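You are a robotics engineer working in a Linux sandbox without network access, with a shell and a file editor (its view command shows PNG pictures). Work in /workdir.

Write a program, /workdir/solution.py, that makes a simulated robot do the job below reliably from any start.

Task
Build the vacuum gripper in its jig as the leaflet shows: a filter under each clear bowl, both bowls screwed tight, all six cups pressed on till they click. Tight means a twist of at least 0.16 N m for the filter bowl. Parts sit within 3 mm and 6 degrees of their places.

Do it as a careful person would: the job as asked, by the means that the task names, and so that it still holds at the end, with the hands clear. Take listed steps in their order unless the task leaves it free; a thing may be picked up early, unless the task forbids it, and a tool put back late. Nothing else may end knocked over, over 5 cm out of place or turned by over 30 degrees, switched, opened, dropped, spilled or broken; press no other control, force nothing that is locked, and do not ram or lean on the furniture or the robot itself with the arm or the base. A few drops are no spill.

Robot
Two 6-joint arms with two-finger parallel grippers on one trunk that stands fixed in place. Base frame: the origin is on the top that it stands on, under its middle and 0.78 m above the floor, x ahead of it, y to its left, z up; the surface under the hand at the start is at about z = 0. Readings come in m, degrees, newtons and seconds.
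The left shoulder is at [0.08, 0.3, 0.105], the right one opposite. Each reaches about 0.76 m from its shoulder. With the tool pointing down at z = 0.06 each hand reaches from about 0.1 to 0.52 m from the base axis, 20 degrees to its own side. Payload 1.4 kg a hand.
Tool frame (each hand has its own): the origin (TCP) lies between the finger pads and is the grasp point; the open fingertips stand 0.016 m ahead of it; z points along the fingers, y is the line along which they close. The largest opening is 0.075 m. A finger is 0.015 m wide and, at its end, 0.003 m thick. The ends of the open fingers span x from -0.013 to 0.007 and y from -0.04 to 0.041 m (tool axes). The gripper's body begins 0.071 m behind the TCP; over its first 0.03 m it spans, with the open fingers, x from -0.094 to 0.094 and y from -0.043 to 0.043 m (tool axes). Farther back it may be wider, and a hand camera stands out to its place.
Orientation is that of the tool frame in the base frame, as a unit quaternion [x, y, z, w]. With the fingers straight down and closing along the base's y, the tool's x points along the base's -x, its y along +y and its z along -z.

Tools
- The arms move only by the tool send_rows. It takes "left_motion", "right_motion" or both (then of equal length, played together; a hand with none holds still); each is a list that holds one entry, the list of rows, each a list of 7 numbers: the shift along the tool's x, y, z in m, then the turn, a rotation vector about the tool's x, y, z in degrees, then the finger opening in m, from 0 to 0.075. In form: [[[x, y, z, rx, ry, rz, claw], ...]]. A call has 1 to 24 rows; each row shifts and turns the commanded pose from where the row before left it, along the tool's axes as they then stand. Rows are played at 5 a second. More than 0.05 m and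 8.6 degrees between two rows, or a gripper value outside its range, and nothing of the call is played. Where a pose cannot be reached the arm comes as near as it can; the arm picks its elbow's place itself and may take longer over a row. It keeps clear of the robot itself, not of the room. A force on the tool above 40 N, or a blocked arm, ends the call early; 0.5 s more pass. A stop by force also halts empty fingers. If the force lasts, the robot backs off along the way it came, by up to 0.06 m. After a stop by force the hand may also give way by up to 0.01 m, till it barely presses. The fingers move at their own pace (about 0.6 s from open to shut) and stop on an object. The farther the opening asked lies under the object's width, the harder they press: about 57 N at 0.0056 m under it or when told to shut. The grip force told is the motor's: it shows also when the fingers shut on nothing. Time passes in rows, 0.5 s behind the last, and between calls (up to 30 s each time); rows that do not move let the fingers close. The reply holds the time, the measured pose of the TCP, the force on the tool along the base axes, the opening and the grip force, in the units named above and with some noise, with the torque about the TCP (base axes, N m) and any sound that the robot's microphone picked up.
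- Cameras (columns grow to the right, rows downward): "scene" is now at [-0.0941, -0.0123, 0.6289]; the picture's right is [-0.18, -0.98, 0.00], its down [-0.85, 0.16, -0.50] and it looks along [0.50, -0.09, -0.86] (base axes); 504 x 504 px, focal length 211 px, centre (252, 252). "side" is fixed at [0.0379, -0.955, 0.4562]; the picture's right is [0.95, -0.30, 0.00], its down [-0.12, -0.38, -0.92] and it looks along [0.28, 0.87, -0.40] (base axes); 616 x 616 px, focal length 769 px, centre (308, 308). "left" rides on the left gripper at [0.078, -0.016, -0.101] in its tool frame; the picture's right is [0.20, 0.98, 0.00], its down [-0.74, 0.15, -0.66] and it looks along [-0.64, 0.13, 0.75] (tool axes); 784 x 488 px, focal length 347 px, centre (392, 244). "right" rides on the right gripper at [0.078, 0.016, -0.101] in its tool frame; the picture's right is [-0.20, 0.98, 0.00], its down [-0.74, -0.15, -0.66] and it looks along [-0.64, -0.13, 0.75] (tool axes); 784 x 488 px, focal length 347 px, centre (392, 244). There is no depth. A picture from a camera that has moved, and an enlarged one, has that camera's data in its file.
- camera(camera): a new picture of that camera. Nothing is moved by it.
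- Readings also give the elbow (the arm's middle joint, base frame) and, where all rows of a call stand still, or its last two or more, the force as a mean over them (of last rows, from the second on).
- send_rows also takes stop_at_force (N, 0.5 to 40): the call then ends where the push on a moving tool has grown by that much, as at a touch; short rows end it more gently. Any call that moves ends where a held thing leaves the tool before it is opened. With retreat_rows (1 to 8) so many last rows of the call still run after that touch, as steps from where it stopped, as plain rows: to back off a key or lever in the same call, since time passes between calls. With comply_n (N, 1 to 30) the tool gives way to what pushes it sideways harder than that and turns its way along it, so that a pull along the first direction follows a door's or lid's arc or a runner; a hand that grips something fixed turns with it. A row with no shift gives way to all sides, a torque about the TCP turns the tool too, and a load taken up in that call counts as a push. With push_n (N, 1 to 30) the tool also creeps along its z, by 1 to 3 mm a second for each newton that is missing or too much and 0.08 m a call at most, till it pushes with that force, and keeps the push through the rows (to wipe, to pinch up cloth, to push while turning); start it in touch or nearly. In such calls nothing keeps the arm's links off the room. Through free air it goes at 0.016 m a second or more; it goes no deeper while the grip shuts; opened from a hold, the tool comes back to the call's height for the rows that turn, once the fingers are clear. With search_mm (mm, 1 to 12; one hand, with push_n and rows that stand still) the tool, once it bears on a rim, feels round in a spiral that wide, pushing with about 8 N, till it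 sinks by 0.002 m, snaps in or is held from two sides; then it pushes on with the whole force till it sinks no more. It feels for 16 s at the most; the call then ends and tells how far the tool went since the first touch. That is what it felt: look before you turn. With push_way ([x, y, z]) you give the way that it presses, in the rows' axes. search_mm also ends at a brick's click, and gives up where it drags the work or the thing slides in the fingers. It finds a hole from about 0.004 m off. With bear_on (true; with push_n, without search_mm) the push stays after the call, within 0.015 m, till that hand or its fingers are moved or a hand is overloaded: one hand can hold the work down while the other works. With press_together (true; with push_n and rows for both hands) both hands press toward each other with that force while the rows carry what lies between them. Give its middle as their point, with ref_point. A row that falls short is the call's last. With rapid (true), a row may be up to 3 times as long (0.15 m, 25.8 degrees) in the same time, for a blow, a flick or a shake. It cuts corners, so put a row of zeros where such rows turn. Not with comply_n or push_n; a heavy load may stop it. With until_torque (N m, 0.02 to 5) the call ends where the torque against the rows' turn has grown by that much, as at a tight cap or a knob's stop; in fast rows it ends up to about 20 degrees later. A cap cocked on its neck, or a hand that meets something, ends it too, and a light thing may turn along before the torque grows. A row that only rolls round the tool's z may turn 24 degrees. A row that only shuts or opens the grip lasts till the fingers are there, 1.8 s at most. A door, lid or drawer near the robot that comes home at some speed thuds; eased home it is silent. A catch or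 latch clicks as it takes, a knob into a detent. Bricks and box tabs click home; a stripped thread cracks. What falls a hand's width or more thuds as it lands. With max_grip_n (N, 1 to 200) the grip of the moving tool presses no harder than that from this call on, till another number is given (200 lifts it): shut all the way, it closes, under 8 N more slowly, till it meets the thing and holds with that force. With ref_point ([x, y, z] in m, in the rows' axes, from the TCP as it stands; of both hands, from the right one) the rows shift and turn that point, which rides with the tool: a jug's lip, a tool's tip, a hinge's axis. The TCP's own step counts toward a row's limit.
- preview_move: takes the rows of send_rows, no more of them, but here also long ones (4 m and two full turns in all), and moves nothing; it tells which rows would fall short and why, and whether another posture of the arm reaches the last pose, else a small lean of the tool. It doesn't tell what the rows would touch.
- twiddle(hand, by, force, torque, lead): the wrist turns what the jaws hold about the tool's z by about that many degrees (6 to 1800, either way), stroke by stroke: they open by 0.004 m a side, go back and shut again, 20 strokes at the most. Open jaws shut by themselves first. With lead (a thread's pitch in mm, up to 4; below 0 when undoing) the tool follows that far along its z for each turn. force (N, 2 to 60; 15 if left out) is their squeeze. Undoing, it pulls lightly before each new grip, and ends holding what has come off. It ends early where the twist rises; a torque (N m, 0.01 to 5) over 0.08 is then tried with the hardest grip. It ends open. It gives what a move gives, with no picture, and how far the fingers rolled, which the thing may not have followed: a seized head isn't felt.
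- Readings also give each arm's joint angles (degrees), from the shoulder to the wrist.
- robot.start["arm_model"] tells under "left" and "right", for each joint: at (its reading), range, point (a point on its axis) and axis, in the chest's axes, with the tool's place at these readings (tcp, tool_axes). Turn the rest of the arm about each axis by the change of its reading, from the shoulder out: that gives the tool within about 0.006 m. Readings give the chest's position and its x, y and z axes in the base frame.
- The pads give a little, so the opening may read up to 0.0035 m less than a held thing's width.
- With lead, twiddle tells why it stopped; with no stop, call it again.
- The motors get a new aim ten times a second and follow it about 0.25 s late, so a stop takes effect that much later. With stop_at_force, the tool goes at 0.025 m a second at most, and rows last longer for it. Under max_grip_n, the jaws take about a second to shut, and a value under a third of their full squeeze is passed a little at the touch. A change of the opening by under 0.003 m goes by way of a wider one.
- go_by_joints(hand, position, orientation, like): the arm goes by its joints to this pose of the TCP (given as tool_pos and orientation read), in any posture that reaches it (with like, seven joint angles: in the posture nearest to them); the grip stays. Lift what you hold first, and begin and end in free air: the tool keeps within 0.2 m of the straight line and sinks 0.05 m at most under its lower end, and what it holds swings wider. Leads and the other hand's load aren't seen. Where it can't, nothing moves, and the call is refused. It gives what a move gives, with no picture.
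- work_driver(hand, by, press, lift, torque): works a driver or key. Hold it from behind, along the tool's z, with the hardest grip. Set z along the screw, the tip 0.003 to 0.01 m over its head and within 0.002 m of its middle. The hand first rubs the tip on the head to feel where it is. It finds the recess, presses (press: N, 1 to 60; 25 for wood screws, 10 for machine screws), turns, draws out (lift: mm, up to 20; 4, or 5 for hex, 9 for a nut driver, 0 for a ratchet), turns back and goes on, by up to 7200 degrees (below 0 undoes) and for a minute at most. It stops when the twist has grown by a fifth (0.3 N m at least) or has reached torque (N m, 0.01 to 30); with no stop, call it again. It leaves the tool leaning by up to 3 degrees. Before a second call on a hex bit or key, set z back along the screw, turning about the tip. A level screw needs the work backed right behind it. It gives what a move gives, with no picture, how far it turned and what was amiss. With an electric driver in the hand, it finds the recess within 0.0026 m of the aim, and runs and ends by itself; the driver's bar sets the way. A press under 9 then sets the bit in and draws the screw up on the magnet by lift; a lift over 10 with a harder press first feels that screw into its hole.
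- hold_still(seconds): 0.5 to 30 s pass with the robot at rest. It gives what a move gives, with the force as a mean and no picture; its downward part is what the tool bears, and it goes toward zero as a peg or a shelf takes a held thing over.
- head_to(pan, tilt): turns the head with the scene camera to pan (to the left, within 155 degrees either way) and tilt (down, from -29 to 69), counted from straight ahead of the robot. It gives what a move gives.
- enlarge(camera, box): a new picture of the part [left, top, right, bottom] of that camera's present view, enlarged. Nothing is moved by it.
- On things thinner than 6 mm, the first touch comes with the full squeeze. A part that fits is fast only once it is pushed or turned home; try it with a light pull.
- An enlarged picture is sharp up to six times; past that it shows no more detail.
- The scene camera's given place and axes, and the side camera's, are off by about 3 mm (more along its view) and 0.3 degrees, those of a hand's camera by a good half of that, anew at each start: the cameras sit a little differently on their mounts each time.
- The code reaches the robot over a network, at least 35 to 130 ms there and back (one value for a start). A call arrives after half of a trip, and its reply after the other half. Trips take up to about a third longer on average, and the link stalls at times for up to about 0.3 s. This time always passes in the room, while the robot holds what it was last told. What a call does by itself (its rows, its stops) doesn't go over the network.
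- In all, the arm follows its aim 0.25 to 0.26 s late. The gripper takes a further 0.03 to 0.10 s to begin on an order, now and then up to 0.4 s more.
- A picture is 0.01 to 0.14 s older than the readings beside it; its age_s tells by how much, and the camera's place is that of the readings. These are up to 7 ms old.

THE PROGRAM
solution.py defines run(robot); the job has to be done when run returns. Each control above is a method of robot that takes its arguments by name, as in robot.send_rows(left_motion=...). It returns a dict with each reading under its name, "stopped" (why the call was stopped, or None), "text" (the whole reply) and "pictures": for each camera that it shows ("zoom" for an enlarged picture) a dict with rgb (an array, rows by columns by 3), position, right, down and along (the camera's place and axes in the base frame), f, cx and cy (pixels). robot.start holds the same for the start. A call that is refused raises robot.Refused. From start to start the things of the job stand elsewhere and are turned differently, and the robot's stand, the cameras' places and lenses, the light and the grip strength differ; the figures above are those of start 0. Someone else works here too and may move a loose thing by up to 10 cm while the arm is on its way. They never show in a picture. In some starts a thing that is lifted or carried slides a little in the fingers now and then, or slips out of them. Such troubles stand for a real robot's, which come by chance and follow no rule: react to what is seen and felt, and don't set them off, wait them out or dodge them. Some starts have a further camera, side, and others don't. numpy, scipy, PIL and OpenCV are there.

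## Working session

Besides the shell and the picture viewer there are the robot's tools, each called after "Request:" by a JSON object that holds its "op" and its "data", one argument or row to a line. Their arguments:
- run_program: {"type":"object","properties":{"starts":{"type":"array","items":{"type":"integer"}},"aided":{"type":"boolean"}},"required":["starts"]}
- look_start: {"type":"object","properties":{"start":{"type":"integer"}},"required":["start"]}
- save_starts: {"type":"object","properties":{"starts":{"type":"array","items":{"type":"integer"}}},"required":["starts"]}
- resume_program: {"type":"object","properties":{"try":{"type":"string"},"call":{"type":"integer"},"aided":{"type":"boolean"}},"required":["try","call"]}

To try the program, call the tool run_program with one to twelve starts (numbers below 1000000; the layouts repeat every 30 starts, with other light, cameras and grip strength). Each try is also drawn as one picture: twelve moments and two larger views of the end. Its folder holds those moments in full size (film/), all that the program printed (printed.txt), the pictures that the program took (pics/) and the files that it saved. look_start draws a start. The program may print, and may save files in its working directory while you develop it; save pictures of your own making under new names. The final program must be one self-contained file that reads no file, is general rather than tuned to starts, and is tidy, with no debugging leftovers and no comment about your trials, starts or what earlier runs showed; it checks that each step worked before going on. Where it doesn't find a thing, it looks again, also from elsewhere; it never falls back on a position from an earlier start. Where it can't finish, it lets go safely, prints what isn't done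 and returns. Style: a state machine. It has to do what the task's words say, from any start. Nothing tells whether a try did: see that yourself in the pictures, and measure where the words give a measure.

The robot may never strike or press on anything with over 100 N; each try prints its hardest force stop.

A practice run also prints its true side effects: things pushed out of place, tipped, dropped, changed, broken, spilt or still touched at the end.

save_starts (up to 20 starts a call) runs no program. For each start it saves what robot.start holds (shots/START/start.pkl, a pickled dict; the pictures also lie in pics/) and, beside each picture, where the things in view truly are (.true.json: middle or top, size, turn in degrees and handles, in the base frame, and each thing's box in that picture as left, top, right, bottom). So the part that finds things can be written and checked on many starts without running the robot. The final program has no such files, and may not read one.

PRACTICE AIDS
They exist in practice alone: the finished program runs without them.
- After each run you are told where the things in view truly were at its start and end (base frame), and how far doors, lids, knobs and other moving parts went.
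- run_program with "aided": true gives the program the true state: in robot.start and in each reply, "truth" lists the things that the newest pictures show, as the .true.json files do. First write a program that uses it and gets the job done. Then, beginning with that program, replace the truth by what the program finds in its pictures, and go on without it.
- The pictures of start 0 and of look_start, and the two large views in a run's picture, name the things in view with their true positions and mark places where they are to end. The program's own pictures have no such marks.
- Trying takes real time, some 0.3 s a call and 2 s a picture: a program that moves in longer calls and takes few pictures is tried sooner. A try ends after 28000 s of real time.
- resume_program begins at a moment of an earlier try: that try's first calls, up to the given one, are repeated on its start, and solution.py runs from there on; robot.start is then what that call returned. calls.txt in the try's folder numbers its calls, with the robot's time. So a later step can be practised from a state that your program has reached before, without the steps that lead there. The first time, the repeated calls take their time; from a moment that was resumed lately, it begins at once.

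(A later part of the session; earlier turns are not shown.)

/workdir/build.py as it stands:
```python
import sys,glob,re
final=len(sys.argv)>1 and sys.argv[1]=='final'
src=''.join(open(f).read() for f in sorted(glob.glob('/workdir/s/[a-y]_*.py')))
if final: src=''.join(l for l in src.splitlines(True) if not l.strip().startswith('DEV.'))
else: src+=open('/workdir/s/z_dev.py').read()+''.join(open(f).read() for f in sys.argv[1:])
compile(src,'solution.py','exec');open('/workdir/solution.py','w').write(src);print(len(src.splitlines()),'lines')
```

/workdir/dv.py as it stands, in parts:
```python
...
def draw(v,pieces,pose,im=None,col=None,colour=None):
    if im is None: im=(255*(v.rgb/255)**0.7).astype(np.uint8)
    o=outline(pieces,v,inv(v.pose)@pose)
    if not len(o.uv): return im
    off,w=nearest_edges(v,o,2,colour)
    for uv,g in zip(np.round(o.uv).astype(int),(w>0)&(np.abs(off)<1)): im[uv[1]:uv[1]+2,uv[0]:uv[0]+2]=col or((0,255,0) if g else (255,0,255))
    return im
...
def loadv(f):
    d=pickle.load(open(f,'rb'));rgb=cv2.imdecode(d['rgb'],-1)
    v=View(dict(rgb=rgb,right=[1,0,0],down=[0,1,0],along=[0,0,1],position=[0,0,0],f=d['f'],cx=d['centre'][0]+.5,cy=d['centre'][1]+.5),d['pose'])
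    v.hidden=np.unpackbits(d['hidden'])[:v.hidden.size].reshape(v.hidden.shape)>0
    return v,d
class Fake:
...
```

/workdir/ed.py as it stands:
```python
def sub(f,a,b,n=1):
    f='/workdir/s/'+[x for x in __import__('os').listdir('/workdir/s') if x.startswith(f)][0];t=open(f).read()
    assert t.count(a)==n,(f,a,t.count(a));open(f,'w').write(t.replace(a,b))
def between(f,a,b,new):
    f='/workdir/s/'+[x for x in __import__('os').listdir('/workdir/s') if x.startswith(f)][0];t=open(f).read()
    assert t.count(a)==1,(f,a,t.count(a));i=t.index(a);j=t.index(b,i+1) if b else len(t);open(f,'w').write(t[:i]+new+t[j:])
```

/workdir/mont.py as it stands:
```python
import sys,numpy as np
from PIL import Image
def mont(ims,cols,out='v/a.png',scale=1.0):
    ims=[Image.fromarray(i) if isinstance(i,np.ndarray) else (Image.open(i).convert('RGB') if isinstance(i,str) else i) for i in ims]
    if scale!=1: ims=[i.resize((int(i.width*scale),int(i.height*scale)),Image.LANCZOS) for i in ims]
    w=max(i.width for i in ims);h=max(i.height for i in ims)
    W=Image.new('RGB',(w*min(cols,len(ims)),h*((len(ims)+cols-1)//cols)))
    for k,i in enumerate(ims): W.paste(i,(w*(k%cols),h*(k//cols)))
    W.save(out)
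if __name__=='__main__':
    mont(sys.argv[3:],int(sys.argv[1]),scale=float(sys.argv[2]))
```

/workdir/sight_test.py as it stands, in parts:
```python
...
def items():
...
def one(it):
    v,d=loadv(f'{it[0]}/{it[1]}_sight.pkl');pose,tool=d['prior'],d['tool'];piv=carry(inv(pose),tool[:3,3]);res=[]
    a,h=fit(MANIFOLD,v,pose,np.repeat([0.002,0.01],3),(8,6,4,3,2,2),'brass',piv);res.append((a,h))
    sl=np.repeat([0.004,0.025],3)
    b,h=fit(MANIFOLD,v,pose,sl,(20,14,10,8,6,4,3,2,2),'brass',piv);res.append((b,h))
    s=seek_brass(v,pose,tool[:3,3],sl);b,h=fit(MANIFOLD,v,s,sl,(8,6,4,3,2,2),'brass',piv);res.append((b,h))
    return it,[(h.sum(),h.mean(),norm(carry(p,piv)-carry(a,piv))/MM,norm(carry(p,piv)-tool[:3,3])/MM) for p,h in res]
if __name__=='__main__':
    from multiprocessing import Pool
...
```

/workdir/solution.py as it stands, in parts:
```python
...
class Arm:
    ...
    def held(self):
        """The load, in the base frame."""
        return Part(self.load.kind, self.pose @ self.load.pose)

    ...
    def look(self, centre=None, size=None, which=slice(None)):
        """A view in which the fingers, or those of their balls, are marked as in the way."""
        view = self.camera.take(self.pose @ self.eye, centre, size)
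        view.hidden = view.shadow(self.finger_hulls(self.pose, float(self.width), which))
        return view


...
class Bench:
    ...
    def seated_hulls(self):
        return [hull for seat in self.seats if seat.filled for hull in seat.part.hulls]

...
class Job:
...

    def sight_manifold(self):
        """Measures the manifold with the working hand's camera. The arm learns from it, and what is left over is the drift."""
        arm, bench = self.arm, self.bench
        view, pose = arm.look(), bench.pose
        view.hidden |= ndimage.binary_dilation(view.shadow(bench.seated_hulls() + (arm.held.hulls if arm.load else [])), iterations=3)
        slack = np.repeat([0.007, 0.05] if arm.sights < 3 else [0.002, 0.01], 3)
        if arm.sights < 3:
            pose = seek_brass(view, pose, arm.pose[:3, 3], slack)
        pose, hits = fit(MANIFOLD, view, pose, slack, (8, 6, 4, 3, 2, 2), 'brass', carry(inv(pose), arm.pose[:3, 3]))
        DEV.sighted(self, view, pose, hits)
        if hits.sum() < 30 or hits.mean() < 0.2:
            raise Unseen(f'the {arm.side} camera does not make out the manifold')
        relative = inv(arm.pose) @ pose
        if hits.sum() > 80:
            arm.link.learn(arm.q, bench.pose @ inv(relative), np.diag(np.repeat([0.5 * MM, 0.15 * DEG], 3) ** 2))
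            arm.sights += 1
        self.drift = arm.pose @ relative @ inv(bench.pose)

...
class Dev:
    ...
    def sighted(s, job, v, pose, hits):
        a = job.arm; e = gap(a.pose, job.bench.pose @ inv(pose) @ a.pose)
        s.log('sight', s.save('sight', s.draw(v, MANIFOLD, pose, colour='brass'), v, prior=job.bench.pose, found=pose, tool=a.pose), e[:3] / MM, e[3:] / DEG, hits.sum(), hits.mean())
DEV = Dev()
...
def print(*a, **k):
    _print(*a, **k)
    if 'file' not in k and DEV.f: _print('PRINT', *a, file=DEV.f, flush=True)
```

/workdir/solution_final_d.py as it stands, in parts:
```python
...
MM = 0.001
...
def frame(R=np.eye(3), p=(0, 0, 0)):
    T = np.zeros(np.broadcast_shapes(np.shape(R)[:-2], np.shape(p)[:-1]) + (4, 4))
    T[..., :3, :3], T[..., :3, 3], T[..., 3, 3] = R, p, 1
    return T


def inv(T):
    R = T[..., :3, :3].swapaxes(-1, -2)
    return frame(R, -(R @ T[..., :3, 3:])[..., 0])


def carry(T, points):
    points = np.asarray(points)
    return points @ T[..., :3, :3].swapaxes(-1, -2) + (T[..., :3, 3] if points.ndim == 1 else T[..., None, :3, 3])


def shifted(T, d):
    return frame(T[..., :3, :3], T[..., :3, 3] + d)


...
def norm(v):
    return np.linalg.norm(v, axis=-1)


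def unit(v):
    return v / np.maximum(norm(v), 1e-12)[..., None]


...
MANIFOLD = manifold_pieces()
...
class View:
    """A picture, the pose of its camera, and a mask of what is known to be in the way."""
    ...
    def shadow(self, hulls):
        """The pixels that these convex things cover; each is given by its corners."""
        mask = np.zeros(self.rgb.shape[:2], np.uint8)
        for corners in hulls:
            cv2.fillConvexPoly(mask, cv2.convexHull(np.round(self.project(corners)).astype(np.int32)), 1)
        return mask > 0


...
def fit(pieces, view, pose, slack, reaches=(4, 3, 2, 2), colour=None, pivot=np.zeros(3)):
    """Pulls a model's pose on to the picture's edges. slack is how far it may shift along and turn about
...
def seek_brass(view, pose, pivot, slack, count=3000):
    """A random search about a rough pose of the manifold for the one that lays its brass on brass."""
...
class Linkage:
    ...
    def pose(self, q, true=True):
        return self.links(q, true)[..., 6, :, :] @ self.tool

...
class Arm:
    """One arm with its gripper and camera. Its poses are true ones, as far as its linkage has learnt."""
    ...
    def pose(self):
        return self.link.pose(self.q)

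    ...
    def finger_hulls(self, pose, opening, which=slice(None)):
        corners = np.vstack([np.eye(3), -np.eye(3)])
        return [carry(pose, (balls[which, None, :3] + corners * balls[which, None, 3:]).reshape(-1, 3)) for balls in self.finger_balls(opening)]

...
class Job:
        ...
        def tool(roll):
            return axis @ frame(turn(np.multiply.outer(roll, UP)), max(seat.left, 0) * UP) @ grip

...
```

```bash
cd /workdir && cp solution_final_d.py solution.py; cat runs/033_start231/pics/154_right.json | head -c 600; echo; cat > s231.py <<'EOF'
from dv import *
ims=[]
for run,n in (('231','154'),('231','191'),('231','228'),('210','189')):
    J=json.load(open(f'runs/033_start{run}/pics/{n}_right.json'));rgb=np.array(Image.open(f'runs/033_start{run}/pics/{n}_right.png').convert('RGB'))
    J=J.get('camera',J) if isinstance(J.get('camera'),dict) else J
    v=View({**J,'rgb':rgb});pose=frame(p=[.315,-.12,0]);tool=carry(v.pose,np.array([0,0.03,0.12]))
    a=Arm(Fake(int(run)),'right');v.hidden=v.shadow(a.finger_hulls(v.pose@inv(a.eye),0.018 if run=='231' else 0.047))
    best=None
    for k in range(6):
        sl=np.repeat([0.008,0.06],3);s=seek_brass(v,pose,tool,sl);b,h=fit(MANIFOLD,v,s,sl,(20,14,10,8,6,4,3,2,2),'brass',carry(inv(pose),tool))
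        if best is None or h.sum()>best[1].sum(): best=b,h
    b,h=best;piv=carry(inv(b),tool);print(run,n,h.sum(),round(h.mean(),2))
    # capture range of narrow and wide fits
    rng=np.random.default_rng(0)
    for e in (2,3.5,5):
        ok=[0,0]
        for t in range(8):
            p=shifted(b,unit(rng.normal(size=3))*e*MM)
            for i,(sl,re) in enumerate(((np.repeat([0.002,0.01],3),(8,6,4,3,2,2)),(np.repeat([0.004,0.025],3),(20,14,10,8,6,4,3,2,2)))):
                c,hh=fit(MANIFOLD,v,p,sl,re,'brass',piv);ok[i]+=norm(carry(c,piv)-tool)<0.0012
        print('  off by',e,'mm: narrow, wide of 8',ok)
    ims.append(cv2.resize(draw(v,MANIFOLD,b,colour='brass'),(588,366),interpolation=cv2.INTER_AREA))
cv2.imwrite('v/a.png',np.vstack([np.hstack(ims[:2]),np.hstack(ims[2:])])[...,::-1])
EOF
OMP_NUM_THREADS=1 python s231.py
```

```text
{"position": [0.1811, -0.0461, 0.0732], "right": [0.1074, 0.9828, 0.1503], "down": [-0.2397, -0.1211, 0.9633], "along": [0.9649, -0.1395, 0.2226], "f": 346.7, "cx": 392.0, "cy": 244.0, "age_s": 0.038}
231 154 289 0.34
  off by 2 mm: narrow, wide of 8 [np.int64(8), np.int64(8)]
  off by 3.5 mm: narrow, wide of 8 [np.int64(8), np.int64(8)]
  off by 5 mm: narrow, wide of 8 [np.int64(7), np.int64(8)]
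231 191 246 0.36
  off by 2 mm: narrow, wide of 8 [np.int64(8), np.int64(8)]
  off by 3.5 mm: narrow, wide of 8 [np.int64(8), np.int64(8)]
  off by 5 mm: narrow, wide of 8 [np.int64(6), np.int64(8)]
231 228 296 0.36
  off by 2 mm: narrow, wide of 8 [np.int64(8), np.int64(8)]
  off by 3.5 mm: narrow, wide of 8 [np.int64(8), np.int64(8)]
  off by 5 mm: narrow, wide of 8 [np.int64(7), np.int64(8)]
210 189 95 0.25
  off by 2 mm: narrow, wide of 8 [np.int64(8), np.int64(5)]
  off by 3.5 mm: narrow, wide of 8 [np.int64(7), np.int64(5)]
  off by 5 mm: narrow, wide of 8 [np.int64(4), np.int64(6)]
```

View /workdir/v/a.png

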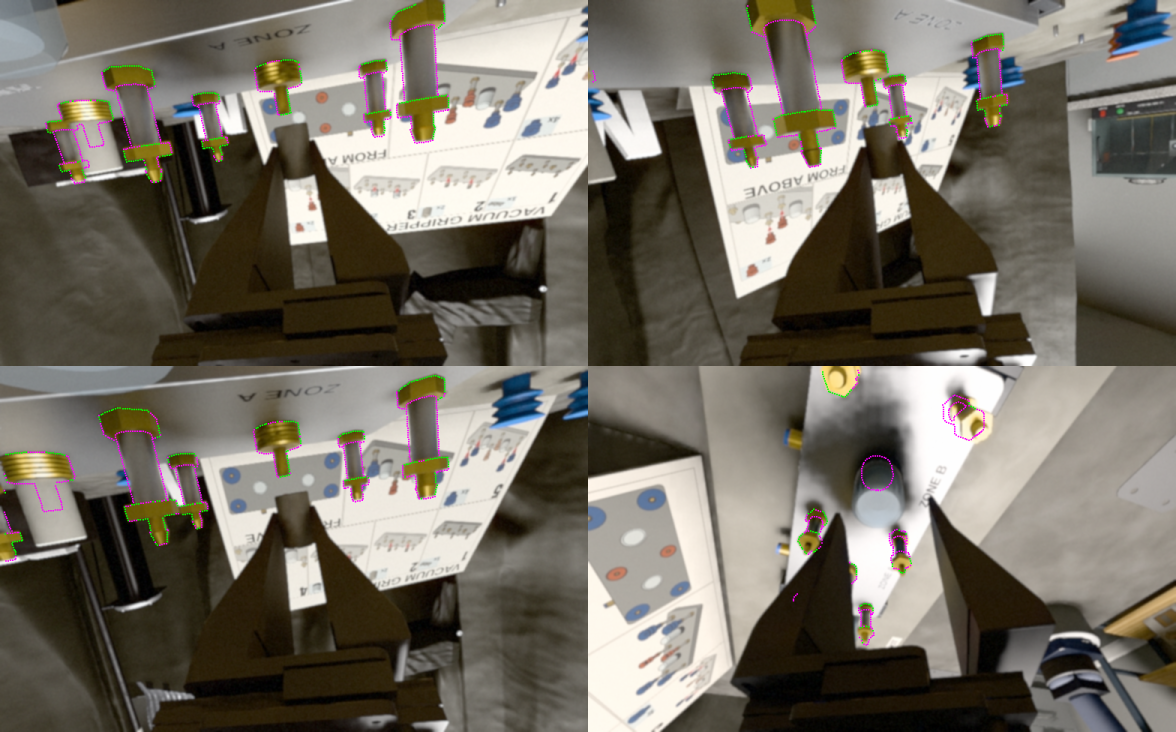

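```bash
cd /workdir && cat > sight_test2.py <<'EOF'
exec(open('sight_test.py').read().split('def one')[0])
def one(it):
    v,d=loadv(f'{it[0]}/{it[1]}_sight.pkl');pose,tool=d['prior'],d['tool'];piv=carry(inv(pose),tool[:3,3])
    a,h=fit(MANIFOLD,v,pose,np.repeat([0.002,0.01],3),(8,6,4,3,2,2),'brass',piv)
    sl=np.repeat([0.007,0.05],3)
    s=seek_brass(v,pose,tool[:3,3],sl);b,g=fit(MANIFOLD,v,s,sl,(12,8,6,4,3,2,2),'brass',carry(inv(s),tool[:3,3]))
    return it,h.sum(),h.mean(),g.sum(),g.mean(),norm(carry(b,piv)-carry(a,piv))/MM
if __name__=='__main__':
    from multiprocessing import Pool
    cv2.setNumThreads(1);I=items()
    with Pool(2) as P: R=P.map(one,I)
    ratio=np.array([r[4]/max(r[2],.01) for r in R]);print(len(R),np.percentile(ratio,[1,5,50,95,99]))
    for r in sorted(R,key=lambda r:-r[4]/max(r[2],.01))[:10]: print(r[0][0][5:],r[0][1],r[0][2],'near %d %.2f far %d %.2f d %.1f'%r[1:])
EOF
time OMP_NUM_THREADS=1 timeout 570 python sight_test2.py 0
```

```text
456 [0.61 0.88 1.   1.03 1.11]
028_start129 d081 mount near 33 0.06 far 208 0.36 d 4.1
021_start84 d106 mount near 50 0.30 far 71 0.43 d 5.7
020_start79 d068 mount near 100 0.53 far 111 0.60 d 1.1
028_start129 d086 mount near 250 0.49 far 282 0.54 d 1.6
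027_start197 d050 mount near 125 0.41 far 137 0.46 d 1.1
021_start92 d041 mount near 197 0.50 far 217 0.55 d 0.3
034_start210 d052 mount near 106 0.38 far 114 0.42 d 1.3
034_start210 d069 mount near 91 0.34 far 99 0.37 d 0.9
034_start210 d048 mount near 168 0.34 far 181 0.36 d 0.9
021_start90 d035 screw near 89 0.31 far 95 0.33 d 1.5
real	0m54.371s
user	1m41.367s
sys	0m2.252s
```

```bash
cd /workdir && cat > e6.py <<'EOF'
from ed import *
between('h',"    def sight_manifold(self):","        DEV.sighted(",'''    def sight_manifold(self):
        """Measures the manifold with the working hand's camera, by a wide search and by a close fit where it is expected.
        The arm learns from it, and what is left over is the drift."""
        arm, bench = self.arm, self.bench
        view, tool = arm.look(), arm.pose[:3, 3]
        view.hidden |= ndimage.binary_dilation(view.shadow(bench.seated_hulls() + (arm.held.hulls if arm.load else [])), iterations=3)
        wide, close = np.repeat([[0.007, 0.05], [0.002, 0.01]], 3, axis=1)
        sought, expected = (fit(MANIFOLD, view, guess, slack, (8, 6, 4, 3, 2, 2), 'brass', carry(inv(guess), tool))
                            for guess, slack in ((seek_brass(view, bench.pose, tool, wide), wide), (bench.pose, close)))
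        pose, hits = sought if arm.sights < 3 or sought[1].sum() > 1.2 * expected[1].sum() else expected
''')
EOF
python e6.py && sed -i 's/(12,8,6,4,3,2,2)/(8,6,4,3,2,2)/; s/ratio=np.array(\[r\[4\]\/max(r\[2\],.01)/ratio=np.array([r[3]\/max(r[1],1)/; s/-r\[4\]\/max(r\[2\],.01))\[:10\]/-r[3]\/max(r[1],1))[:6]/' sight_test2.py && OMP_NUM_THREADS=1 python sight_test2.py 0; python build.py final && python lint.py && cp solution.py solution_final_e.py && cp -r s s_035 && sed -n '/def sight_manifold/,/def close_view/p' solution.py
```

```text
456 [0.46 0.78 1.   1.03 1.07]
028_start129 d081 mount near 33 0.06 far 207 0.36 d 4.1
028_start129 d086 mount near 250 0.49 far 284 0.55 d 1.5
021_start90 d033 mount near 177 0.50 far 192 0.55 d 0.7
027_start197 d046 mount near 121 0.44 far 131 0.46 d 2.9
021_start84 d072 screw near 125 0.37 far 134 0.40 d 1.2
021_start90 d027 screw near 127 0.38 far 136 0.39 d 0.6
1548 lines
io: []
longest 146
    def sight_manifold(self):
        """Measures the manifold with the working hand's camera, by a wide search and by a close fit where it is expected.
        The arm learns from it, and what is left over is the drift."""
        arm, bench = self.arm, self.bench
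        view, tool = arm.look(), arm.pose[:3, 3]
        view.hidden |= ndimage.binary_dilation(view.shadow(bench.seated_hulls() + (arm.held.hulls if arm.load else [])), iterations=3)
        wide, close = np.repeat([[0.007, 0.05], [0.002, 0.01]], 3, axis=1)
        sought, expected = (fit(MANIFOLD, view, guess, slack, (8, 6, 4, 3, 2, 2), 'brass', carry(inv(guess), tool))
                            for guess, slack in ((seek_brass(view, bench.pose, tool, wide), wide), (bench.pose, close)))
        pose, hits = sought if arm.sights < 3 or sought[1].sum() > 1.2 * expected[1].sum() else expected
        if hits.sum() < 30 or hits.mean() < 0.2:
            raise Unseen(f'the {arm.side} camera does not make out the manifold')
        relative = inv(arm.pose) @ pose
        if hits.sum() > 80:
            arm.link.learn(arm.q, bench.pose @ inv(relative), np.diag(np.repeat([0.5 * MM, 0.15 * DEG], 3) ** 2))
            arm.sights += 1
        self.drift = arm.pose @ relative @ inv(bench.pose)

    def close_view(self, part, size):
```

Request:
{"op": "run_program", "data": {
  "starts": [242,244,248,250,252,255,258,259,261,263,266,267]
}}

```text
start 242: the program ran to its end; ended at 851 s after 522 calls; force stops 0; side effects: none; picture: runs/035_start242/film.png
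truly, at the start (base frame, m): filter middle [0.373, 0.028, 0.023], turned -137.0 degrees; filter middle [0.193, -0.382, 0.023], turned -56.0 degrees; filter bowl middle [0.177, -0.034, 0.031], turned -95.0 degrees; filter bowl middle [0.363, -0.383, 0.031], turned -109.0 degrees; large bellows cup middle [0.325, 0.275, 0.026], turned -90.0 degrees; small bellows cup middle [0.256, 0.226, 0.026], turned 93.0 degrees; large bellows cup middle [0.325, 0.195, 0.026], turned -90.0 degrees; large bellows cup middle [0.206, 0.222, 0.026], turned 75.0 degrees; small bellows cup middle [0.268, -0.305, 0.026], turned 103.0 degrees; large bellows cup middle [0.349, -0.44, 0.026], turned -118.0 degrees; gripper leaflet middle [0.5, 0.135, 0.133], turned -90.0 degrees; letter r middle [0.591, -0.354, 0.072], turned -101.0 degrees; letter m middle [0.511, -0.138, 0.03], turned -98.0 degrees; letter a middle [0.59, -0.414, 0.072], turned -11.0 degrees; capital letter s middle [0.642, -0.368, 0.072], turned -105.0 degrees; letter box middle [0.616, -0.433, 0.047], turned -102.0 degrees
truly, at the end (base frame, m): filter middle [0.264, -0.016, 0.063], turned -138.0 degrees; filter middle [0.264, -0.124, 0.063], turned 49.0 degrees; filter bowl middle [0.264, -0.016, 0.061], turned -64.0 degrees; filter bowl middle [0.264, -0.124, 0.061], turned -49.0 degrees; large bellows cup middle [0.3, 0.038, 0.09], turned -135.0 degrees; small bellows cup middle [0.3, -0.07, 0.09], turned 19.0 degrees; large bellows cup middle [0.228, 0.038, 0.09], turned -120.0 degrees; large bellows cup middle [0.3, -0.178, 0.09], turned 44.0 degrees; small bellows cup middle [0.228, -0.07, 0.09], turned 118.0 degrees; large bellows cup middle [0.228, -0.178, 0.09], turned -58.0 degrees
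A filter is on.
A filter is on.
A bowl is on.
The bowl stops at a twist of 0.48 N m.
A bowl is on.
The bowl stops at a twist of 0.50 N m.
A small cup is on and has clicked.
A small cup is on and has clicked.
A large cup is on and has clicked.
A large cup is on and has clicked.
A large cup is on and has clicked.
A large cup is on and has clicked.
The gripper is built.

start 244: the program ran to its end; ended at 898 s after 559 calls; force stops 0; side effects: none; picture: runs/035_start244/film.png
truly, at the start (base frame, m): filter middle [0.354, 0.148, 0.023], turned -43.0 degrees; filter middle [0.425, -0.028, 0.023], turned -114.0 degrees; filter bowl middle [0.401, 0.166, 0.031], turned 14.0 degrees; filter bowl middle [0.432, -0.152, 0.031], turned 91.0 degrees; large bellows cup middle [0.375, 0.325, 0.026], turned -90.0 degrees; small bellows cup middle [0.292, 0.271, 0.026], turned 177.0 degrees; large bellows cup middle [0.375, 0.245, 0.026], turned -90.0 degrees; large bellows cup middle [0.295, 0.325, 0.026], turned -90.0 degrees; small bellows cup middle [0.363, -0.274, 0.026], turned -95.0 degrees; large bellows cup middle [0.47, -0.324, 0.016], turned -114.0 degrees; gripper leaflet middle [0.55, 0.185, 0.133], turned -90.0 degrees; letter r middle [0.641, -0.304, 0.072], turned -101.0 degrees; letter a middle [0.64, -0.364, 0.072], turned -11.0 degrees; letter m middle [0.561, -0.088, 0.03], turned -98.0 degrees; letter box middle [0.666, -0.383, 0.047], turned -102.0 degrees; capital letter s middle [0.692, -0.318, 0.072], turned -105.0 degrees
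truly, at the end (base frame, m): filter middle [0.315, 0.034, 0.063], turned -26.0 degrees; filter middle [0.314, -0.073, 0.063], turned -114.0 degrees; filter bowl middle [0.315, 0.034, 0.061], turned 0.0 degrees; filter bowl middle [0.314, -0.074, 0.061], turned 106.0 degrees; large bellows cup middle [0.279, 0.088, 0.09], turned -120.0 degrees; small bellows cup middle [0.35, -0.02, 0.09], turned 162.0 degrees; large bellows cup middle [0.351, 0.088, 0.09], turned -134.0 degrees; large bellows cup middle [0.278, -0.128, 0.09], turned 180.0 degrees; small bellows cup middle [0.278, -0.02, 0.09], turned -65.0 degrees; large bellows cup middle [0.35, -0.128, 0.09], turned -92.0 degrees
A filter is on.
A filter is on.
A bowl is on.
The bowl stops at a twist of 0.36 N m.
A bowl is on.
The bowl stops at a twist of 0.38 N m.
A small cup is on and has clicked.
A small cup is on and has clicked.
A large cup is on and has clicked.
A large cup is on and has clicked.
A large cup is on and has clicked.
A large cup is on and has clicked.
The gripper is built.

start 248: the program ran to its end; ended at 807 s after 517 calls; force stops 0; side effects: none; picture: runs/035_start248/film.png
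truly, at the start (base frame, m): filter middle [0.248, -0.062, 0.023], turned 37.0 degrees; filter middle [0.357, -0.566, 0.023], turned -146.0 degrees; filter bowl middle [0.173, -0.004, 0.031], turned -70.0 degrees; filter bowl middle [0.196, -0.547, 0.031], turned -108.0 degrees; large bellows cup middle [0.325, 0.125, 0.026], turned -90.0 degrees; small bellows cup middle [0.231, 0.056, 0.026], turned -36.0 degrees; large bellows cup middle [0.325, 0.045, 0.026], turned -90.0 degrees; large bellows cup middle [0.245, 0.125, 0.026], turned -90.0 degrees; small bellows cup middle [0.304, -0.554, 0.026], turned -85.0 degrees; large bellows cup middle [0.422, -0.369, 0.017], turned 98.0 degrees; letter m middle [0.511, -0.288, 0.03], turned -98.0 degrees; gripper manifold middle [0.274, -0.22, 0.046], turned -90.0 degrees; gripper kit board middle [0.265, -0.22, 0.016], turned -90.0 degrees; letter r middle [0.591, -0.504, 0.072], turned -101.0 degrees; gripper leaflet middle [0.5, -0.015, 0.133], turned -90.0 degrees; letter a middle [0.59, -0.564, 0.072], turned -11.0 degrees
truly, at the end (base frame, m): filter middle [0.264, -0.274, 0.063], turned -53.0 degrees; filter middle [0.264, -0.166, 0.063], turned -85.0 degrees; filter bowl middle [0.264, -0.274, 0.061], turned -146.0 degrees; filter bowl middle [0.265, -0.166, 0.061], turned -18.0 degrees; large bellows cup middle [0.301, -0.112, 0.09], turned -149.0 degrees; small bellows cup middle [0.228, -0.22, 0.09], turned -81.0 degrees; large bellows cup middle [0.228, -0.328, 0.09], turned -135.0 degrees; large bellows cup middle [0.3, -0.328, 0.09], turned -135.0 degrees; small bellows cup middle [0.3, -0.22, 0.09], turned 5.0 degrees; large bellows cup middle [0.229, -0.112, 0.09], turned 128.0 degrees
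A filter is on.
A filter is on.
A bowl is on.
The bowl stops at a twist of 0.51 N m.
fetch: the bowl is not where it was seen
A bowl is on.
The bowl stops at a twist of 0.32 N m.
A small cup is on and has clicked.
A small cup is on and has clicked.
A large cup is on and has clicked.
A large cup is on and has clicked.
A large cup is on and has clicked.
A large cup is on and has clicked.
The gripper is built.

start 250: the program ran to its end; ended at 734 s after 482 calls; force stops 0; side effects: none; picture: runs/035_start250/film.png
truly, at the start (base frame, m): filter middle [0.315, 0.02, 0.023], turned -90.0 degrees; filter middle [0.323, -0.357, 0.023], turned 0.0 degrees; filter bowl middle [0.171, -0.21, 0.031], turned 157.0 degrees; filter bowl middle [0.394, -0.359, 0.031], turned 12.0 degrees; large bellows cup middle [0.325, 0.175, 0.026], turned -90.0 degrees; small bellows cup middle [0.221, 0.113, 0.026], turned 175.0 degrees; large bellows cup middle [0.325, 0.095, 0.026], turned -90.0 degrees; large bellows cup middle [0.27, 0.153, 0.026], turned 89.0 degrees; small bellows cup middle [0.392, -0.257, 0.026], turned 164.0 degrees; large bellows cup middle [0.393, -0.423, 0.026], turned 51.0 degrees; letter m middle [0.511, -0.238, 0.03], turned -98.0 degrees; gripper manifold middle [0.274, -0.17, 0.046], turned -90.0 degrees; gripper kit board middle [0.265, -0.17, 0.016], turned -90.0 degrees; letter r middle [0.591, -0.454, 0.072], turned -101.0 degrees; gripper leaflet middle [0.501, 0.035, 0.133], turned -90.0 degrees; letter a middle [0.59, -0.514, 0.072], turned -11.0 degrees
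truly, at the end (base frame, m): filter middle [0.264, -0.224, 0.063], turned -121.0 degrees; filter middle [0.264, -0.116, 0.063], turned 30.0 degrees; filter bowl middle [0.264, -0.224, 0.061], turned 171.0 degrees; filter bowl middle [0.264, -0.116, 0.061], turned 42.0 degrees; large bellows cup middle [0.3, -0.062, 0.09], turned -165.0 degrees; small bellows cup middle [0.228, -0.17, 0.09], turned 160.0 degrees; large bellows cup middle [0.228, -0.278, 0.09], turned -135.0 degrees; large bellows cup middle [0.3, -0.278, 0.09], turned 58.0 degrees; small bellows cup middle [0.3, -0.17, 0.09], turned 180.0 degrees; large bellows cup middle [0.228, -0.062, 0.09], turned 111.0 degrees
A filter is on.
A filter is on.
A bowl is on.
The bowl stops at a twist of 0.38 N m.
A bowl is on.
The bowl stops at a twist of 0.59 N m.
A small cup is on and has clicked.
A small cup is on and has clicked.
A large cup is on and has clicked.
A large cup is on and has clicked.
A large cup is on and has clicked.
A large cup is on and has clicked.
The gripper is built.

start 252: the program ran to its end; ended at 779 s after 501 calls; force stops 0; side effects: none; picture: runs/035_start252/film.png
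truly, at the start (base frame, m): filter middle [0.376, 0.008, 0.023], turned 10.0 degrees; filter middle [0.292, -0.426, 0.023], turned -22.0 degrees; filter bowl middle [0.206, -0.083, 0.031], turned -96.0 degrees; filter bowl middle [0.41, -0.455, 0.031], turned 25.0 degrees; large bellows cup middle [0.375, 0.175, 0.026], turned -90.0 degrees; small bellows cup middle [0.244, 0.148, 0.026], turned 60.0 degrees; large bellows cup middle [0.375, 0.095, 0.026], turned -90.0 degrees; large bellows cup middle [0.301, 0.134, 0.026], turned -119.0 degrees; small bellows cup middle [0.365, -0.341, 0.026], turned -21.0 degrees; large bellows cup middle [0.247, -0.499, 0.026], turned 163.0 degrees; gripper manifold middle [0.324, -0.17, 0.046], turned -90.0 degrees; gripper kit board middle [0.315, -0.17, 0.016], turned -90.0 degrees; letter m middle [0.561, -0.238, 0.03], turned -98.0 degrees; letter r middle [0.641, -0.454, 0.072], turned -101.0 degrees; gripper leaflet middle [0.55, 0.035, 0.133], turned -90.0 degrees; letter a middle [0.64, -0.514, 0.072], turned -11.0 degrees
truly, at the end (base frame, m): filter middle [0.314, -0.117, 0.063], turned -19.0 degrees; filter middle [0.314, -0.224, 0.063], turned 37.0 degrees; filter bowl middle [0.314, -0.116, 0.061], turned -156.0 degrees; filter bowl middle [0.314, -0.224, 0.061], turned 85.0 degrees; large bellows cup middle [0.35, -0.062, 0.09], turned -105.0 degrees; small bellows cup middle [0.278, -0.17, 0.09], turned 16.0 degrees; large bellows cup middle [0.35, -0.278, 0.09], turned -120.0 degrees; large bellows cup middle [0.278, -0.062, 0.09], turned -148.0 degrees; small bellows cup middle [0.35, -0.17, 0.09], turned 53.0 degrees; large bellows cup middle [0.278, -0.278, 0.09], turned -137.0 degrees
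A filter is on.
A filter is on.
A bowl is on.
The bowl stops at a twist of 0.32 N m.
A bowl is on.
The bowl stops at a twist of 0.53 N m.
A small cup is on and has clicked.
A small cup is on and has clicked.
A large cup is on and has clicked.
A large cup is on and has clicked.
A large cup is on and has clicked.
A large cup is on and has clicked.
The gripper is built.

start 255: the program ran to its end; ended at 830 s after 519 calls; force stops 0; side effects: none; picture: runs/035_start255/film.png
truly, at the start (base frame, m): filter middle [0.363, 0.034, 0.023], turned -168.0 degrees; filter middle [0.259, -0.441, 0.023], turned 111.0 degrees; filter bowl middle [0.368, -0.084, 0.031], turned 97.0 degrees; filter bowl middle [0.391, -0.237, 0.031], turned -99.0 degrees; large bellows cup middle [0.325, 0.275, 0.026], turned -90.0 degrees; small bellows cup middle [0.227, 0.202, 0.026], turned -54.0 degrees; large bellows cup middle [0.325, 0.195, 0.026], turned -90.0 degrees; large bellows cup middle [0.268, 0.267, 0.026], turned 47.0 degrees; small bellows cup middle [0.416, -0.178, 0.011], turned -77.0 degrees; large bellows cup middle [0.388, -0.381, 0.026], turned 176.0 degrees; gripper leaflet middle [0.5, 0.135, 0.133], turned -90.0 degrees; letter r middle [0.591, -0.354, 0.072], turned -101.0 degrees; letter m middle [0.511, -0.138, 0.03], turned -98.0 degrees; letter a middle [0.59, -0.414, 0.072], turned -11.0 degrees; letter box middle [0.616, -0.433, 0.047], turned -102.0 degrees; gripper manifold middle [0.274, -0.07, 0.046], turned -90.0 degrees
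truly, at the end (base frame, m): filter middle [0.265, -0.016, 0.063], turned 176.0 degrees; filter middle [0.264, -0.124, 0.063], turned -175.0 degrees; filter bowl middle [0.264, -0.124, 0.061], turned 111.0 degrees; filter bowl middle [0.264, -0.016, 0.061], turned -127.0 degrees; large bellows cup middle [0.229, 0.038, 0.09], turned -121.0 degrees; small bellows cup middle [0.228, -0.07, 0.09], turned -84.0 degrees; large bellows cup middle [0.3, -0.178, 0.09], turned -106.0 degrees; large bellows cup middle [0.301, 0.038, 0.09], turned -13.0 degrees; small bellows cup middle [0.3, -0.07, 0.09], turned 64.0 degrees; large bellows cup middle [0.228, -0.178, 0.09], turned -155.0 degrees
A filter is on.
A filter is on.
A bowl is on.
The bowl stops at a twist of 0.55 N m.
A bowl is on.
The bowl stops at a twist of 0.59 N m.
A small cup is on and has clicked.
A small cup is on and has clicked.
A large cup is on and has clicked.
A large cup is on and has clicked.
A large cup is on and has clicked.
A large cup is on and has clicked.
The gripper is built.

start 258: the program ran to its end; ended at 788 s after 504 calls; force stops 0; side effects: none; picture: runs/035_start258/film.png
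truly, at the start (base frame, m): filter middle [0.419, -0.006, 0.023], turned 167.0 degrees; filter middle [0.46, -0.222, 0.014], turned -53.0 degrees; filter bowl middle [0.314, 0.036, 0.031], turned 22.0 degrees; filter bowl middle [0.486, -0.274, 0.022], turned -66.0 degrees; large bellows cup middle [0.375, 0.175, 0.026], turned -90.0 degrees; small bellows cup middle [0.25, 0.109, 0.026], turned 178.0 degrees; large bellows cup middle [0.375, 0.095, 0.026], turned -90.0 degrees; large bellows cup middle [0.259, 0.167, 0.026], turned -164.0 degrees; small bellows cup middle [0.411, -0.531, 0.026], turned -46.0 degrees; large bellows cup middle [0.329, -0.519, 0.026], turned 112.0 degrees; gripper manifold middle [0.324, -0.17, 0.046], turned -90.0 degrees; gripper kit board middle [0.315, -0.17, 0.016], turned -90.0 degrees; letter m middle [0.561, -0.238, 0.03], turned -98.0 degrees; letter r middle [0.641, -0.454, 0.072], turned -101.0 degrees; gripper leaflet middle [0.55, 0.035, 0.133], turned -90.0 degrees; letter a middle [0.64, -0.514, 0.072], turned -11.0 degrees
truly, at the end (base frame, m): filter middle [0.315, -0.116, 0.063], turned 122.0 degrees; filter middle [0.315, -0.224, 0.063], turned -39.0 degrees; filter bowl middle [0.314, -0.224, 0.061], turned -7.0 degrees; filter bowl middle [0.314, -0.116, 0.061], turned -63.0 degrees; large bellows cup middle [0.279, -0.062, 0.09], turned -135.0 degrees; small bellows cup middle [0.35, -0.17, 0.09], turned 134.0 degrees; large bellows cup middle [0.351, -0.062, 0.09], turned -104.0 degrees; large bellows cup middle [0.35, -0.278, 0.09], turned 151.0 degrees; small bellows cup middle [0.278, -0.17, 0.09], turned -1.0 degrees; large bellows cup middle [0.278, -0.278, 0.09], turned 169.0 degrees
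A filter is on.
A filter is on.
A bowl is on.
The bowl stops at a twist of 0.47 N m.
A bowl is on.
The bowl stops at a twist of 0.32 N m.
A small cup is on and has clicked.
A small cup is on and has clicked.
fetch: the large cup is not where it was seen
A large cup is on and has clicked.
A large cup is on and has clicked.
A large cup is on and has clicked.
A large cup is on and has clicked.
The gripper is built.

start 259: the program ran to its end; ended at 802 s after 518 calls; force stops 0; side effects: none; picture: runs/035_start259/film.png
truly, at the start (base frame, m): filter middle [0.426, -0.068, 0.023], turned 90.0 degrees; filter middle [0.397, -0.384, 0.023], turned -82.0 degrees; filter bowl middle [0.229, 0.111, 0.031], turned -126.0 degrees; filter bowl middle [0.479, -0.284, 0.022], turned 158.0 degrees; large bellows cup middle [0.375, 0.175, 0.026], turned -90.0 degrees; small bellows cup middle [0.322, 0.126, 0.026], turned 38.0 degrees; large bellows cup middle [0.375, 0.095, 0.026], turned -90.0 degrees; large bellows cup middle [0.295, 0.175, 0.026], turned -90.0 degrees; small bellows cup middle [0.466, -0.443, 0.011], turned 87.0 degrees; large bellows cup middle [0.389, -0.492, 0.026], turned 25.0 degrees; gripper manifold middle [0.324, -0.17, 0.046], turned -90.0 degrees; gripper kit board middle [0.315, -0.17, 0.016], turned -90.0 degrees; letter m middle [0.561, -0.238, 0.03], turned -98.0 degrees; letter r middle [0.641, -0.454, 0.072], turned -101.0 degrees; gripper leaflet middle [0.55, 0.035, 0.133], turned -90.0 degrees; letter a middle [0.64, -0.514, 0.072], turned -11.0 degrees
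truly, at the end (base frame, m): filter middle [0.314, -0.116, 0.063], turned 77.0 degrees; filter middle [0.314, -0.224, 0.063], turned -54.0 degrees; filter bowl middle [0.314, -0.223, 0.061], turned -171.0 degrees; filter bowl middle [0.314, -0.115, 0.061], turned -156.0 degrees; large bellows cup middle [0.35, -0.061, 0.09], turned -164.0 degrees; small bellows cup middle [0.278, -0.169, 0.09], turned 23.0 degrees; large bellows cup middle [0.278, -0.061, 0.09], turned -104.0 degrees; large bellows cup middle [0.35, -0.277, 0.09], turned -119.0 degrees; small bellows cup middle [0.35, -0.169, 0.09], turned 86.0 degrees; large bellows cup middle [0.278, -0.277, 0.09], turned 70.0 degrees
A filter is on.
A filter is on.
A bowl is on.
The bowl stops at a twist of 0.65 N m.
A bowl is on.
The bowl stops at a twist of 0.68 N m.
A small cup is on and has clicked.
A small cup is on and has clicked.
A large cup is on and has clicked.
A large cup is on and has clicked.
A large cup is on and has clicked.
A large cup is on and has clicked.
The gripper is built.

start 261: the program ran to its end; ended at 894 s after 572 calls; force stops 0; side effects: none; picture: runs/035_start261/film.png
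truly, at the start (base frame, m): filter middle [0.474, -0.245, 0.009], turned 90.0 degrees; filter middle [0.265, -0.456, 0.023], turned -74.0 degrees; filter bowl middle [0.215, -0.105, 0.031], turned -146.0 degrees; filter bowl middle [0.389, -0.393, 0.031], turned 169.0 degrees; large bellows cup middle [0.375, 0.225, 0.026], turned -90.0 degrees; small bellows cup middle [0.262, 0.23, 0.026], turned -16.0 degrees; large bellows cup middle [0.375, 0.145, 0.026], turned -90.0 degrees; large bellows cup middle [0.242, 0.171, 0.026], turned -31.0 degrees; small bellows cup middle [0.282, -0.507, 0.026], turned 45.0 degrees; large bellows cup middle [0.474, -0.192, 0.017], turned -14.0 degrees; gripper manifold middle [0.324, -0.12, 0.046], turned -90.0 degrees; letter m middle [0.561, -0.188, 0.03], turned -98.0 degrees; gripper kit board middle [0.315, -0.12, 0.016], turned -90.0 degrees; gripper leaflet middle [0.55, 0.085, 0.133], turned -90.0 degrees; letter r middle [0.641, -0.404, 0.072], turned -101.0 degrees; letter a middle [0.64, -0.464, 0.072], turned -11.0 degrees
truly, at the end (base frame, m): filter middle [0.314, -0.066, 0.063], turned 127.0 degrees; filter middle [0.314, -0.174, 0.063], turned -42.0 degrees; filter bowl middle [0.314, -0.066, 0.061], turned 168.0 degrees; filter bowl middle [0.314, -0.174, 0.061], turned -132.0 degrees; large bellows cup middle [0.35, -0.012, 0.09], turned -120.0 degrees; small bellows cup middle [0.35, -0.12, 0.09], turned -46.0 degrees; large bellows cup middle [0.278, -0.012, 0.09], turned -105.0 degrees; large bellows cup middle [0.279, -0.228, 0.09], turned -75.0 degrees; small bellows cup middle [0.278, -0.12, 0.09], turned 105.0 degrees; large bellows cup middle [0.351, -0.228, 0.09], turned -13.0 degrees
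A filter is on.
A filter is on.
A bowl is on.
The bowl stops at a twist of 0.43 N m.
A bowl is on.
The bowl stops at a twist of 0.53 N m.
A small cup is on and has clicked.
A small cup is on and has clicked.
A large cup is on and has clicked.
A large cup is on and has clicked.
A large cup is on and has clicked.
A large cup is on and has clicked.
The gripper is built.

start 263: the program ran to its end; ended at 768 s after 490 calls; force stops 0; side effects: none; picture: runs/035_start263/film.png
truly, at the start (base frame, m): filter middle [0.426, -0.078, 0.023], turned -55.0 degrees; filter middle [0.282, -0.511, 0.023], turned 98.0 degrees; filter bowl middle [0.214, -0.172, 0.031], turned -155.0 degrees; filter bowl middle [0.392, -0.485, 0.031], turned -32.0 degrees; large bellows cup middle [0.375, 0.175, 0.026], turned -90.0 degrees; small bellows cup middle [0.246, 0.117, 0.026], turned -90.0 degrees; large bellows cup middle [0.375, 0.095, 0.026], turned -90.0 degrees; large bellows cup middle [0.295, 0.175, 0.026], turned -90.0 degrees; small bellows cup middle [0.341, -0.369, 0.026], turned 116.0 degrees; large bellows cup middle [0.36, -0.422, 0.026], turned -75.0 degrees; gripper leaflet middle [0.55, 0.035, 0.133], turned -90.0 degrees; gripper manifold middle [0.324, -0.17, 0.046], turned -90.0 degrees; gripper kit board middle [0.315, -0.17, 0.016], turned -90.0 degrees; letter a middle [0.64, -0.514, 0.072], turned -11.0 degrees; letter r middle [0.641, -0.454, 0.072], turned -101.0 degrees; letter m middle [0.561, -0.238, 0.03], turned -98.0 degrees
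truly, at the end (base frame, m): filter middle [0.314, -0.115, 0.063], turned -71.0 degrees; filter middle [0.314, -0.223, 0.063], turned 159.0 degrees; filter bowl middle [0.314, -0.223, 0.061], turned -140.0 degrees; filter bowl middle [0.314, -0.115, 0.061], turned 27.0 degrees; large bellows cup middle [0.35, -0.061, 0.09], turned -164.0 degrees; small bellows cup middle [0.278, -0.169, 0.09], turned -149.0 degrees; large bellows cup middle [0.278, -0.061, 0.09], turned -120.0 degrees; large bellows cup middle [0.35, -0.277, 0.09], turned -118.0 degrees; small bellows cup middle [0.35, -0.169, 0.09], turned -169.0 degrees; large bellows cup middle [0.278, -0.277, 0.09], turned -31.0 degrees
A filter is on.
A filter is on.
A bowl is on.
The bowl stops at a twist of 0.41 N m.
A bowl is on.
The bowl stops at a twist of 0.39 N m.
A small cup is on and has clicked.
A small cup is on and has clicked.
A large cup is on and has clicked.
A large cup is on and has clicked.
A large cup is on and has clicked.
A large cup is on and has clicked.
The gripper is built.

start 266: the program ran to its end; ended at 830 s after 517 calls; force stops 0; side effects: none; picture: runs/035_start266/film.png
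truly, at the start (base frame, m): filter middle [0.232, -0.009, 0.023], turned -167.0 degrees; filter middle [0.377, -0.495, 0.023], turned 139.0 degrees; filter bowl middle [0.163, -0.102, 0.031], turned 72.0 degrees; filter bowl middle [0.254, -0.524, 0.031], turned 155.0 degrees; large bellows cup middle [0.325, 0.175, 0.026], turned -90.0 degrees; small bellows cup middle [0.255, 0.124, 0.026], turned -112.0 degrees; large bellows cup middle [0.325, 0.095, 0.026], turned -90.0 degrees; large bellows cup middle [0.245, 0.175, 0.026], turned -90.0 degrees; small bellows cup middle [0.287, -0.334, 0.026], turned -109.0 degrees; large bellows cup middle [0.214, -0.354, 0.026], turned -71.0 degrees; letter m middle [0.511, -0.238, 0.03], turned -98.0 degrees; gripper manifold middle [0.274, -0.17, 0.046], turned -90.0 degrees; gripper kit board middle [0.265, -0.17, 0.016], turned -90.0 degrees; letter r middle [0.591, -0.454, 0.072], turned -101.0 degrees; gripper leaflet middle [0.5, 0.035, 0.133], turned -90.0 degrees; letter a middle [0.59, -0.514, 0.072], turned -11.0 degrees
truly, at the end (base frame, m): filter middle [0.264, -0.224, 0.063], turned 137.0 degrees; filter middle [0.264, -0.116, 0.063], turned -132.0 degrees; filter bowl middle [0.264, -0.224, 0.061], turned -18.0 degrees; filter bowl middle [0.264, -0.116, 0.061], turned -131.0 degrees; large bellows cup middle [0.3, -0.062, 0.09], turned -165.0 degrees; small bellows cup middle [0.228, -0.17, 0.09], turned -173.0 degrees; large bellows cup middle [0.228, -0.062, 0.09], turned -105.0 degrees; large bellows cup middle [0.228, -0.278, 0.09], turned -154.0 degrees; small bellows cup middle [0.3, -0.17, 0.09], turned -79.0 degrees; large bellows cup middle [0.3, -0.278, 0.09], turned 18.0 degrees
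A filter is on.
A filter is on.
A bowl is on.
The bowl stops at a twist of 0.32 N m.
A bowl is on.
The bowl stops at a twist of 0.32 N m.
A small cup is on and has clicked.
fetch: the small cup is not where it was seen
A small cup is on and has clicked.
A large cup is on and has clicked.
A large cup is on and has clicked.
A large cup is on and has clicked.
A large cup is on and has clicked.
The gripper is built.

start 267: the program ran to its end; ended at 1030 s after 614 calls; force stops 0; side effects: none; picture: runs/035_start267/film.png
truly, at the start (base frame, m): filter middle [0.342, 0.167, 0.023], turned 134.0 degrees; filter middle [0.469, -0.142, 0.014], turned -41.0 degrees; filter bowl middle [0.212, -0.11, 0.031], turned -31.0 degrees; filter bowl middle [0.384, -0.395, 0.031], turned -85.0 degrees; large bellows cup middle [0.375, 0.325, 0.026], turned -90.0 degrees; small bellows cup middle [0.312, 0.235, 0.026], turned 47.0 degrees; large bellows cup middle [0.375, 0.245, 0.026], turned -90.0 degrees; large bellows cup middle [0.247, 0.338, 0.026], turned 144.0 degrees; small bellows cup middle [0.467, -0.321, 0.011], turned 99.0 degrees; large bellows cup middle [0.268, -0.277, 0.026], turned 122.0 degrees; gripper leaflet middle [0.55, 0.185, 0.133], turned -90.0 degrees; letter r middle [0.641, -0.304, 0.072], turned -101.0 degrees; letter a middle [0.64, -0.364, 0.072], turned -11.0 degrees; letter m middle [0.561, -0.088, 0.03], turned -98.0 degrees; letter box middle [0.666, -0.383, 0.047], turned -102.0 degrees; capital letter s middle [0.692, -0.318, 0.072], turned -105.0 degrees
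truly, at the end (base frame, m): filter middle [0.315, 0.033, 0.063], turned 118.0 degrees; filter middle [0.314, -0.074, 0.063], turned 4.0 degrees; filter bowl middle [0.315, 0.034, 0.061], turned -1.0 degrees; filter bowl middle [0.315, -0.074, 0.061], turned -26.0 degrees; large bellows cup middle [0.279, 0.088, 0.09], turned -106.0 degrees; small bellows cup middle [0.279, -0.02, 0.09], turned -26.0 degrees; large bellows cup middle [0.351, 0.088, 0.09], turned -134.0 degrees; large bellows cup middle [0.278, -0.128, 0.09], turned 40.0 degrees; small bellows cup middle [0.351, -0.02, 0.09], turned 79.0 degrees; large bellows cup middle [0.35, -0.128, 0.09], turned 167.0 degrees
A filter is on.
A filter is on.
A bowl is on.
The bowl stops at a twist of 0.43 N m.
A bowl is on.
The bowl stops at a twist of 0.47 N m.
A small cup is on and has clicked.
fetch: no room for the left hand at the small cup's place
fetch: no room for the left hand at the small cup's place
A small cup is on and has clicked.
A large cup is on and has clicked.
A large cup is on and has clicked.
A large cup is on and has clicked.
A large cup is on and has clicked.
The gripper is built.
```

```bash
cd /workdir && cmp solution.py solution_final_e.py && echo same && python lint.py; wc -l solution.py; ls runs/035_start242 runs/035_start267; for n in 242 244 248 250 252 255 258 259 261 263 266 267; do echo "== $n"; tail -n 3 runs/035_start$n/printed.txt; done
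```

```text
same
io: []
longest 146
1548 solution.py
runs/035_start242:
calls.txt
film
film.png
pics
printed.txt
solution.py

runs/035_start267:
calls.txt
film
film.png
pics
printed.txt
solution.py
== 242
A large cup is on and has clicked.
A large cup is on and has clicked.
The gripper is built.
== 244
A large cup is on and has clicked.
A large cup is on and has clicked.
The gripper is built.
== 248
A large cup is on and has clicked.
A large cup is on and has clicked.
The gripper is built.
== 250
A large cup is on and has clicked.
A large cup is on and has clicked.
The gripper is built.
== 252
A large cup is on and has clicked.
A large cup is on and has clicked.
The gripper is built.
== 255
A large cup is on and has clicked.
A large cup is on and has clicked.
The gripper is built.
== 258
A large cup is on and has clicked.
A large cup is on and has clicked.
The gripper is built.
== 259
A large cup is on and has clicked.
A large cup is on and has clicked.
The gripper is built.
== 261
A large cup is on and has clicked.
A large cup is on and has clicked.
The gripper is built.
== 263
A large cup is on and has clicked.
A large cup is on and has clicked.
The gripper is built.
== 266
A large cup is on and has clicked.
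A large cup is on and has clicked.
The gripper is built.
== 267
A large cup is on and has clicked.
A large cup is on and has clicked.
The gripper is built.
```

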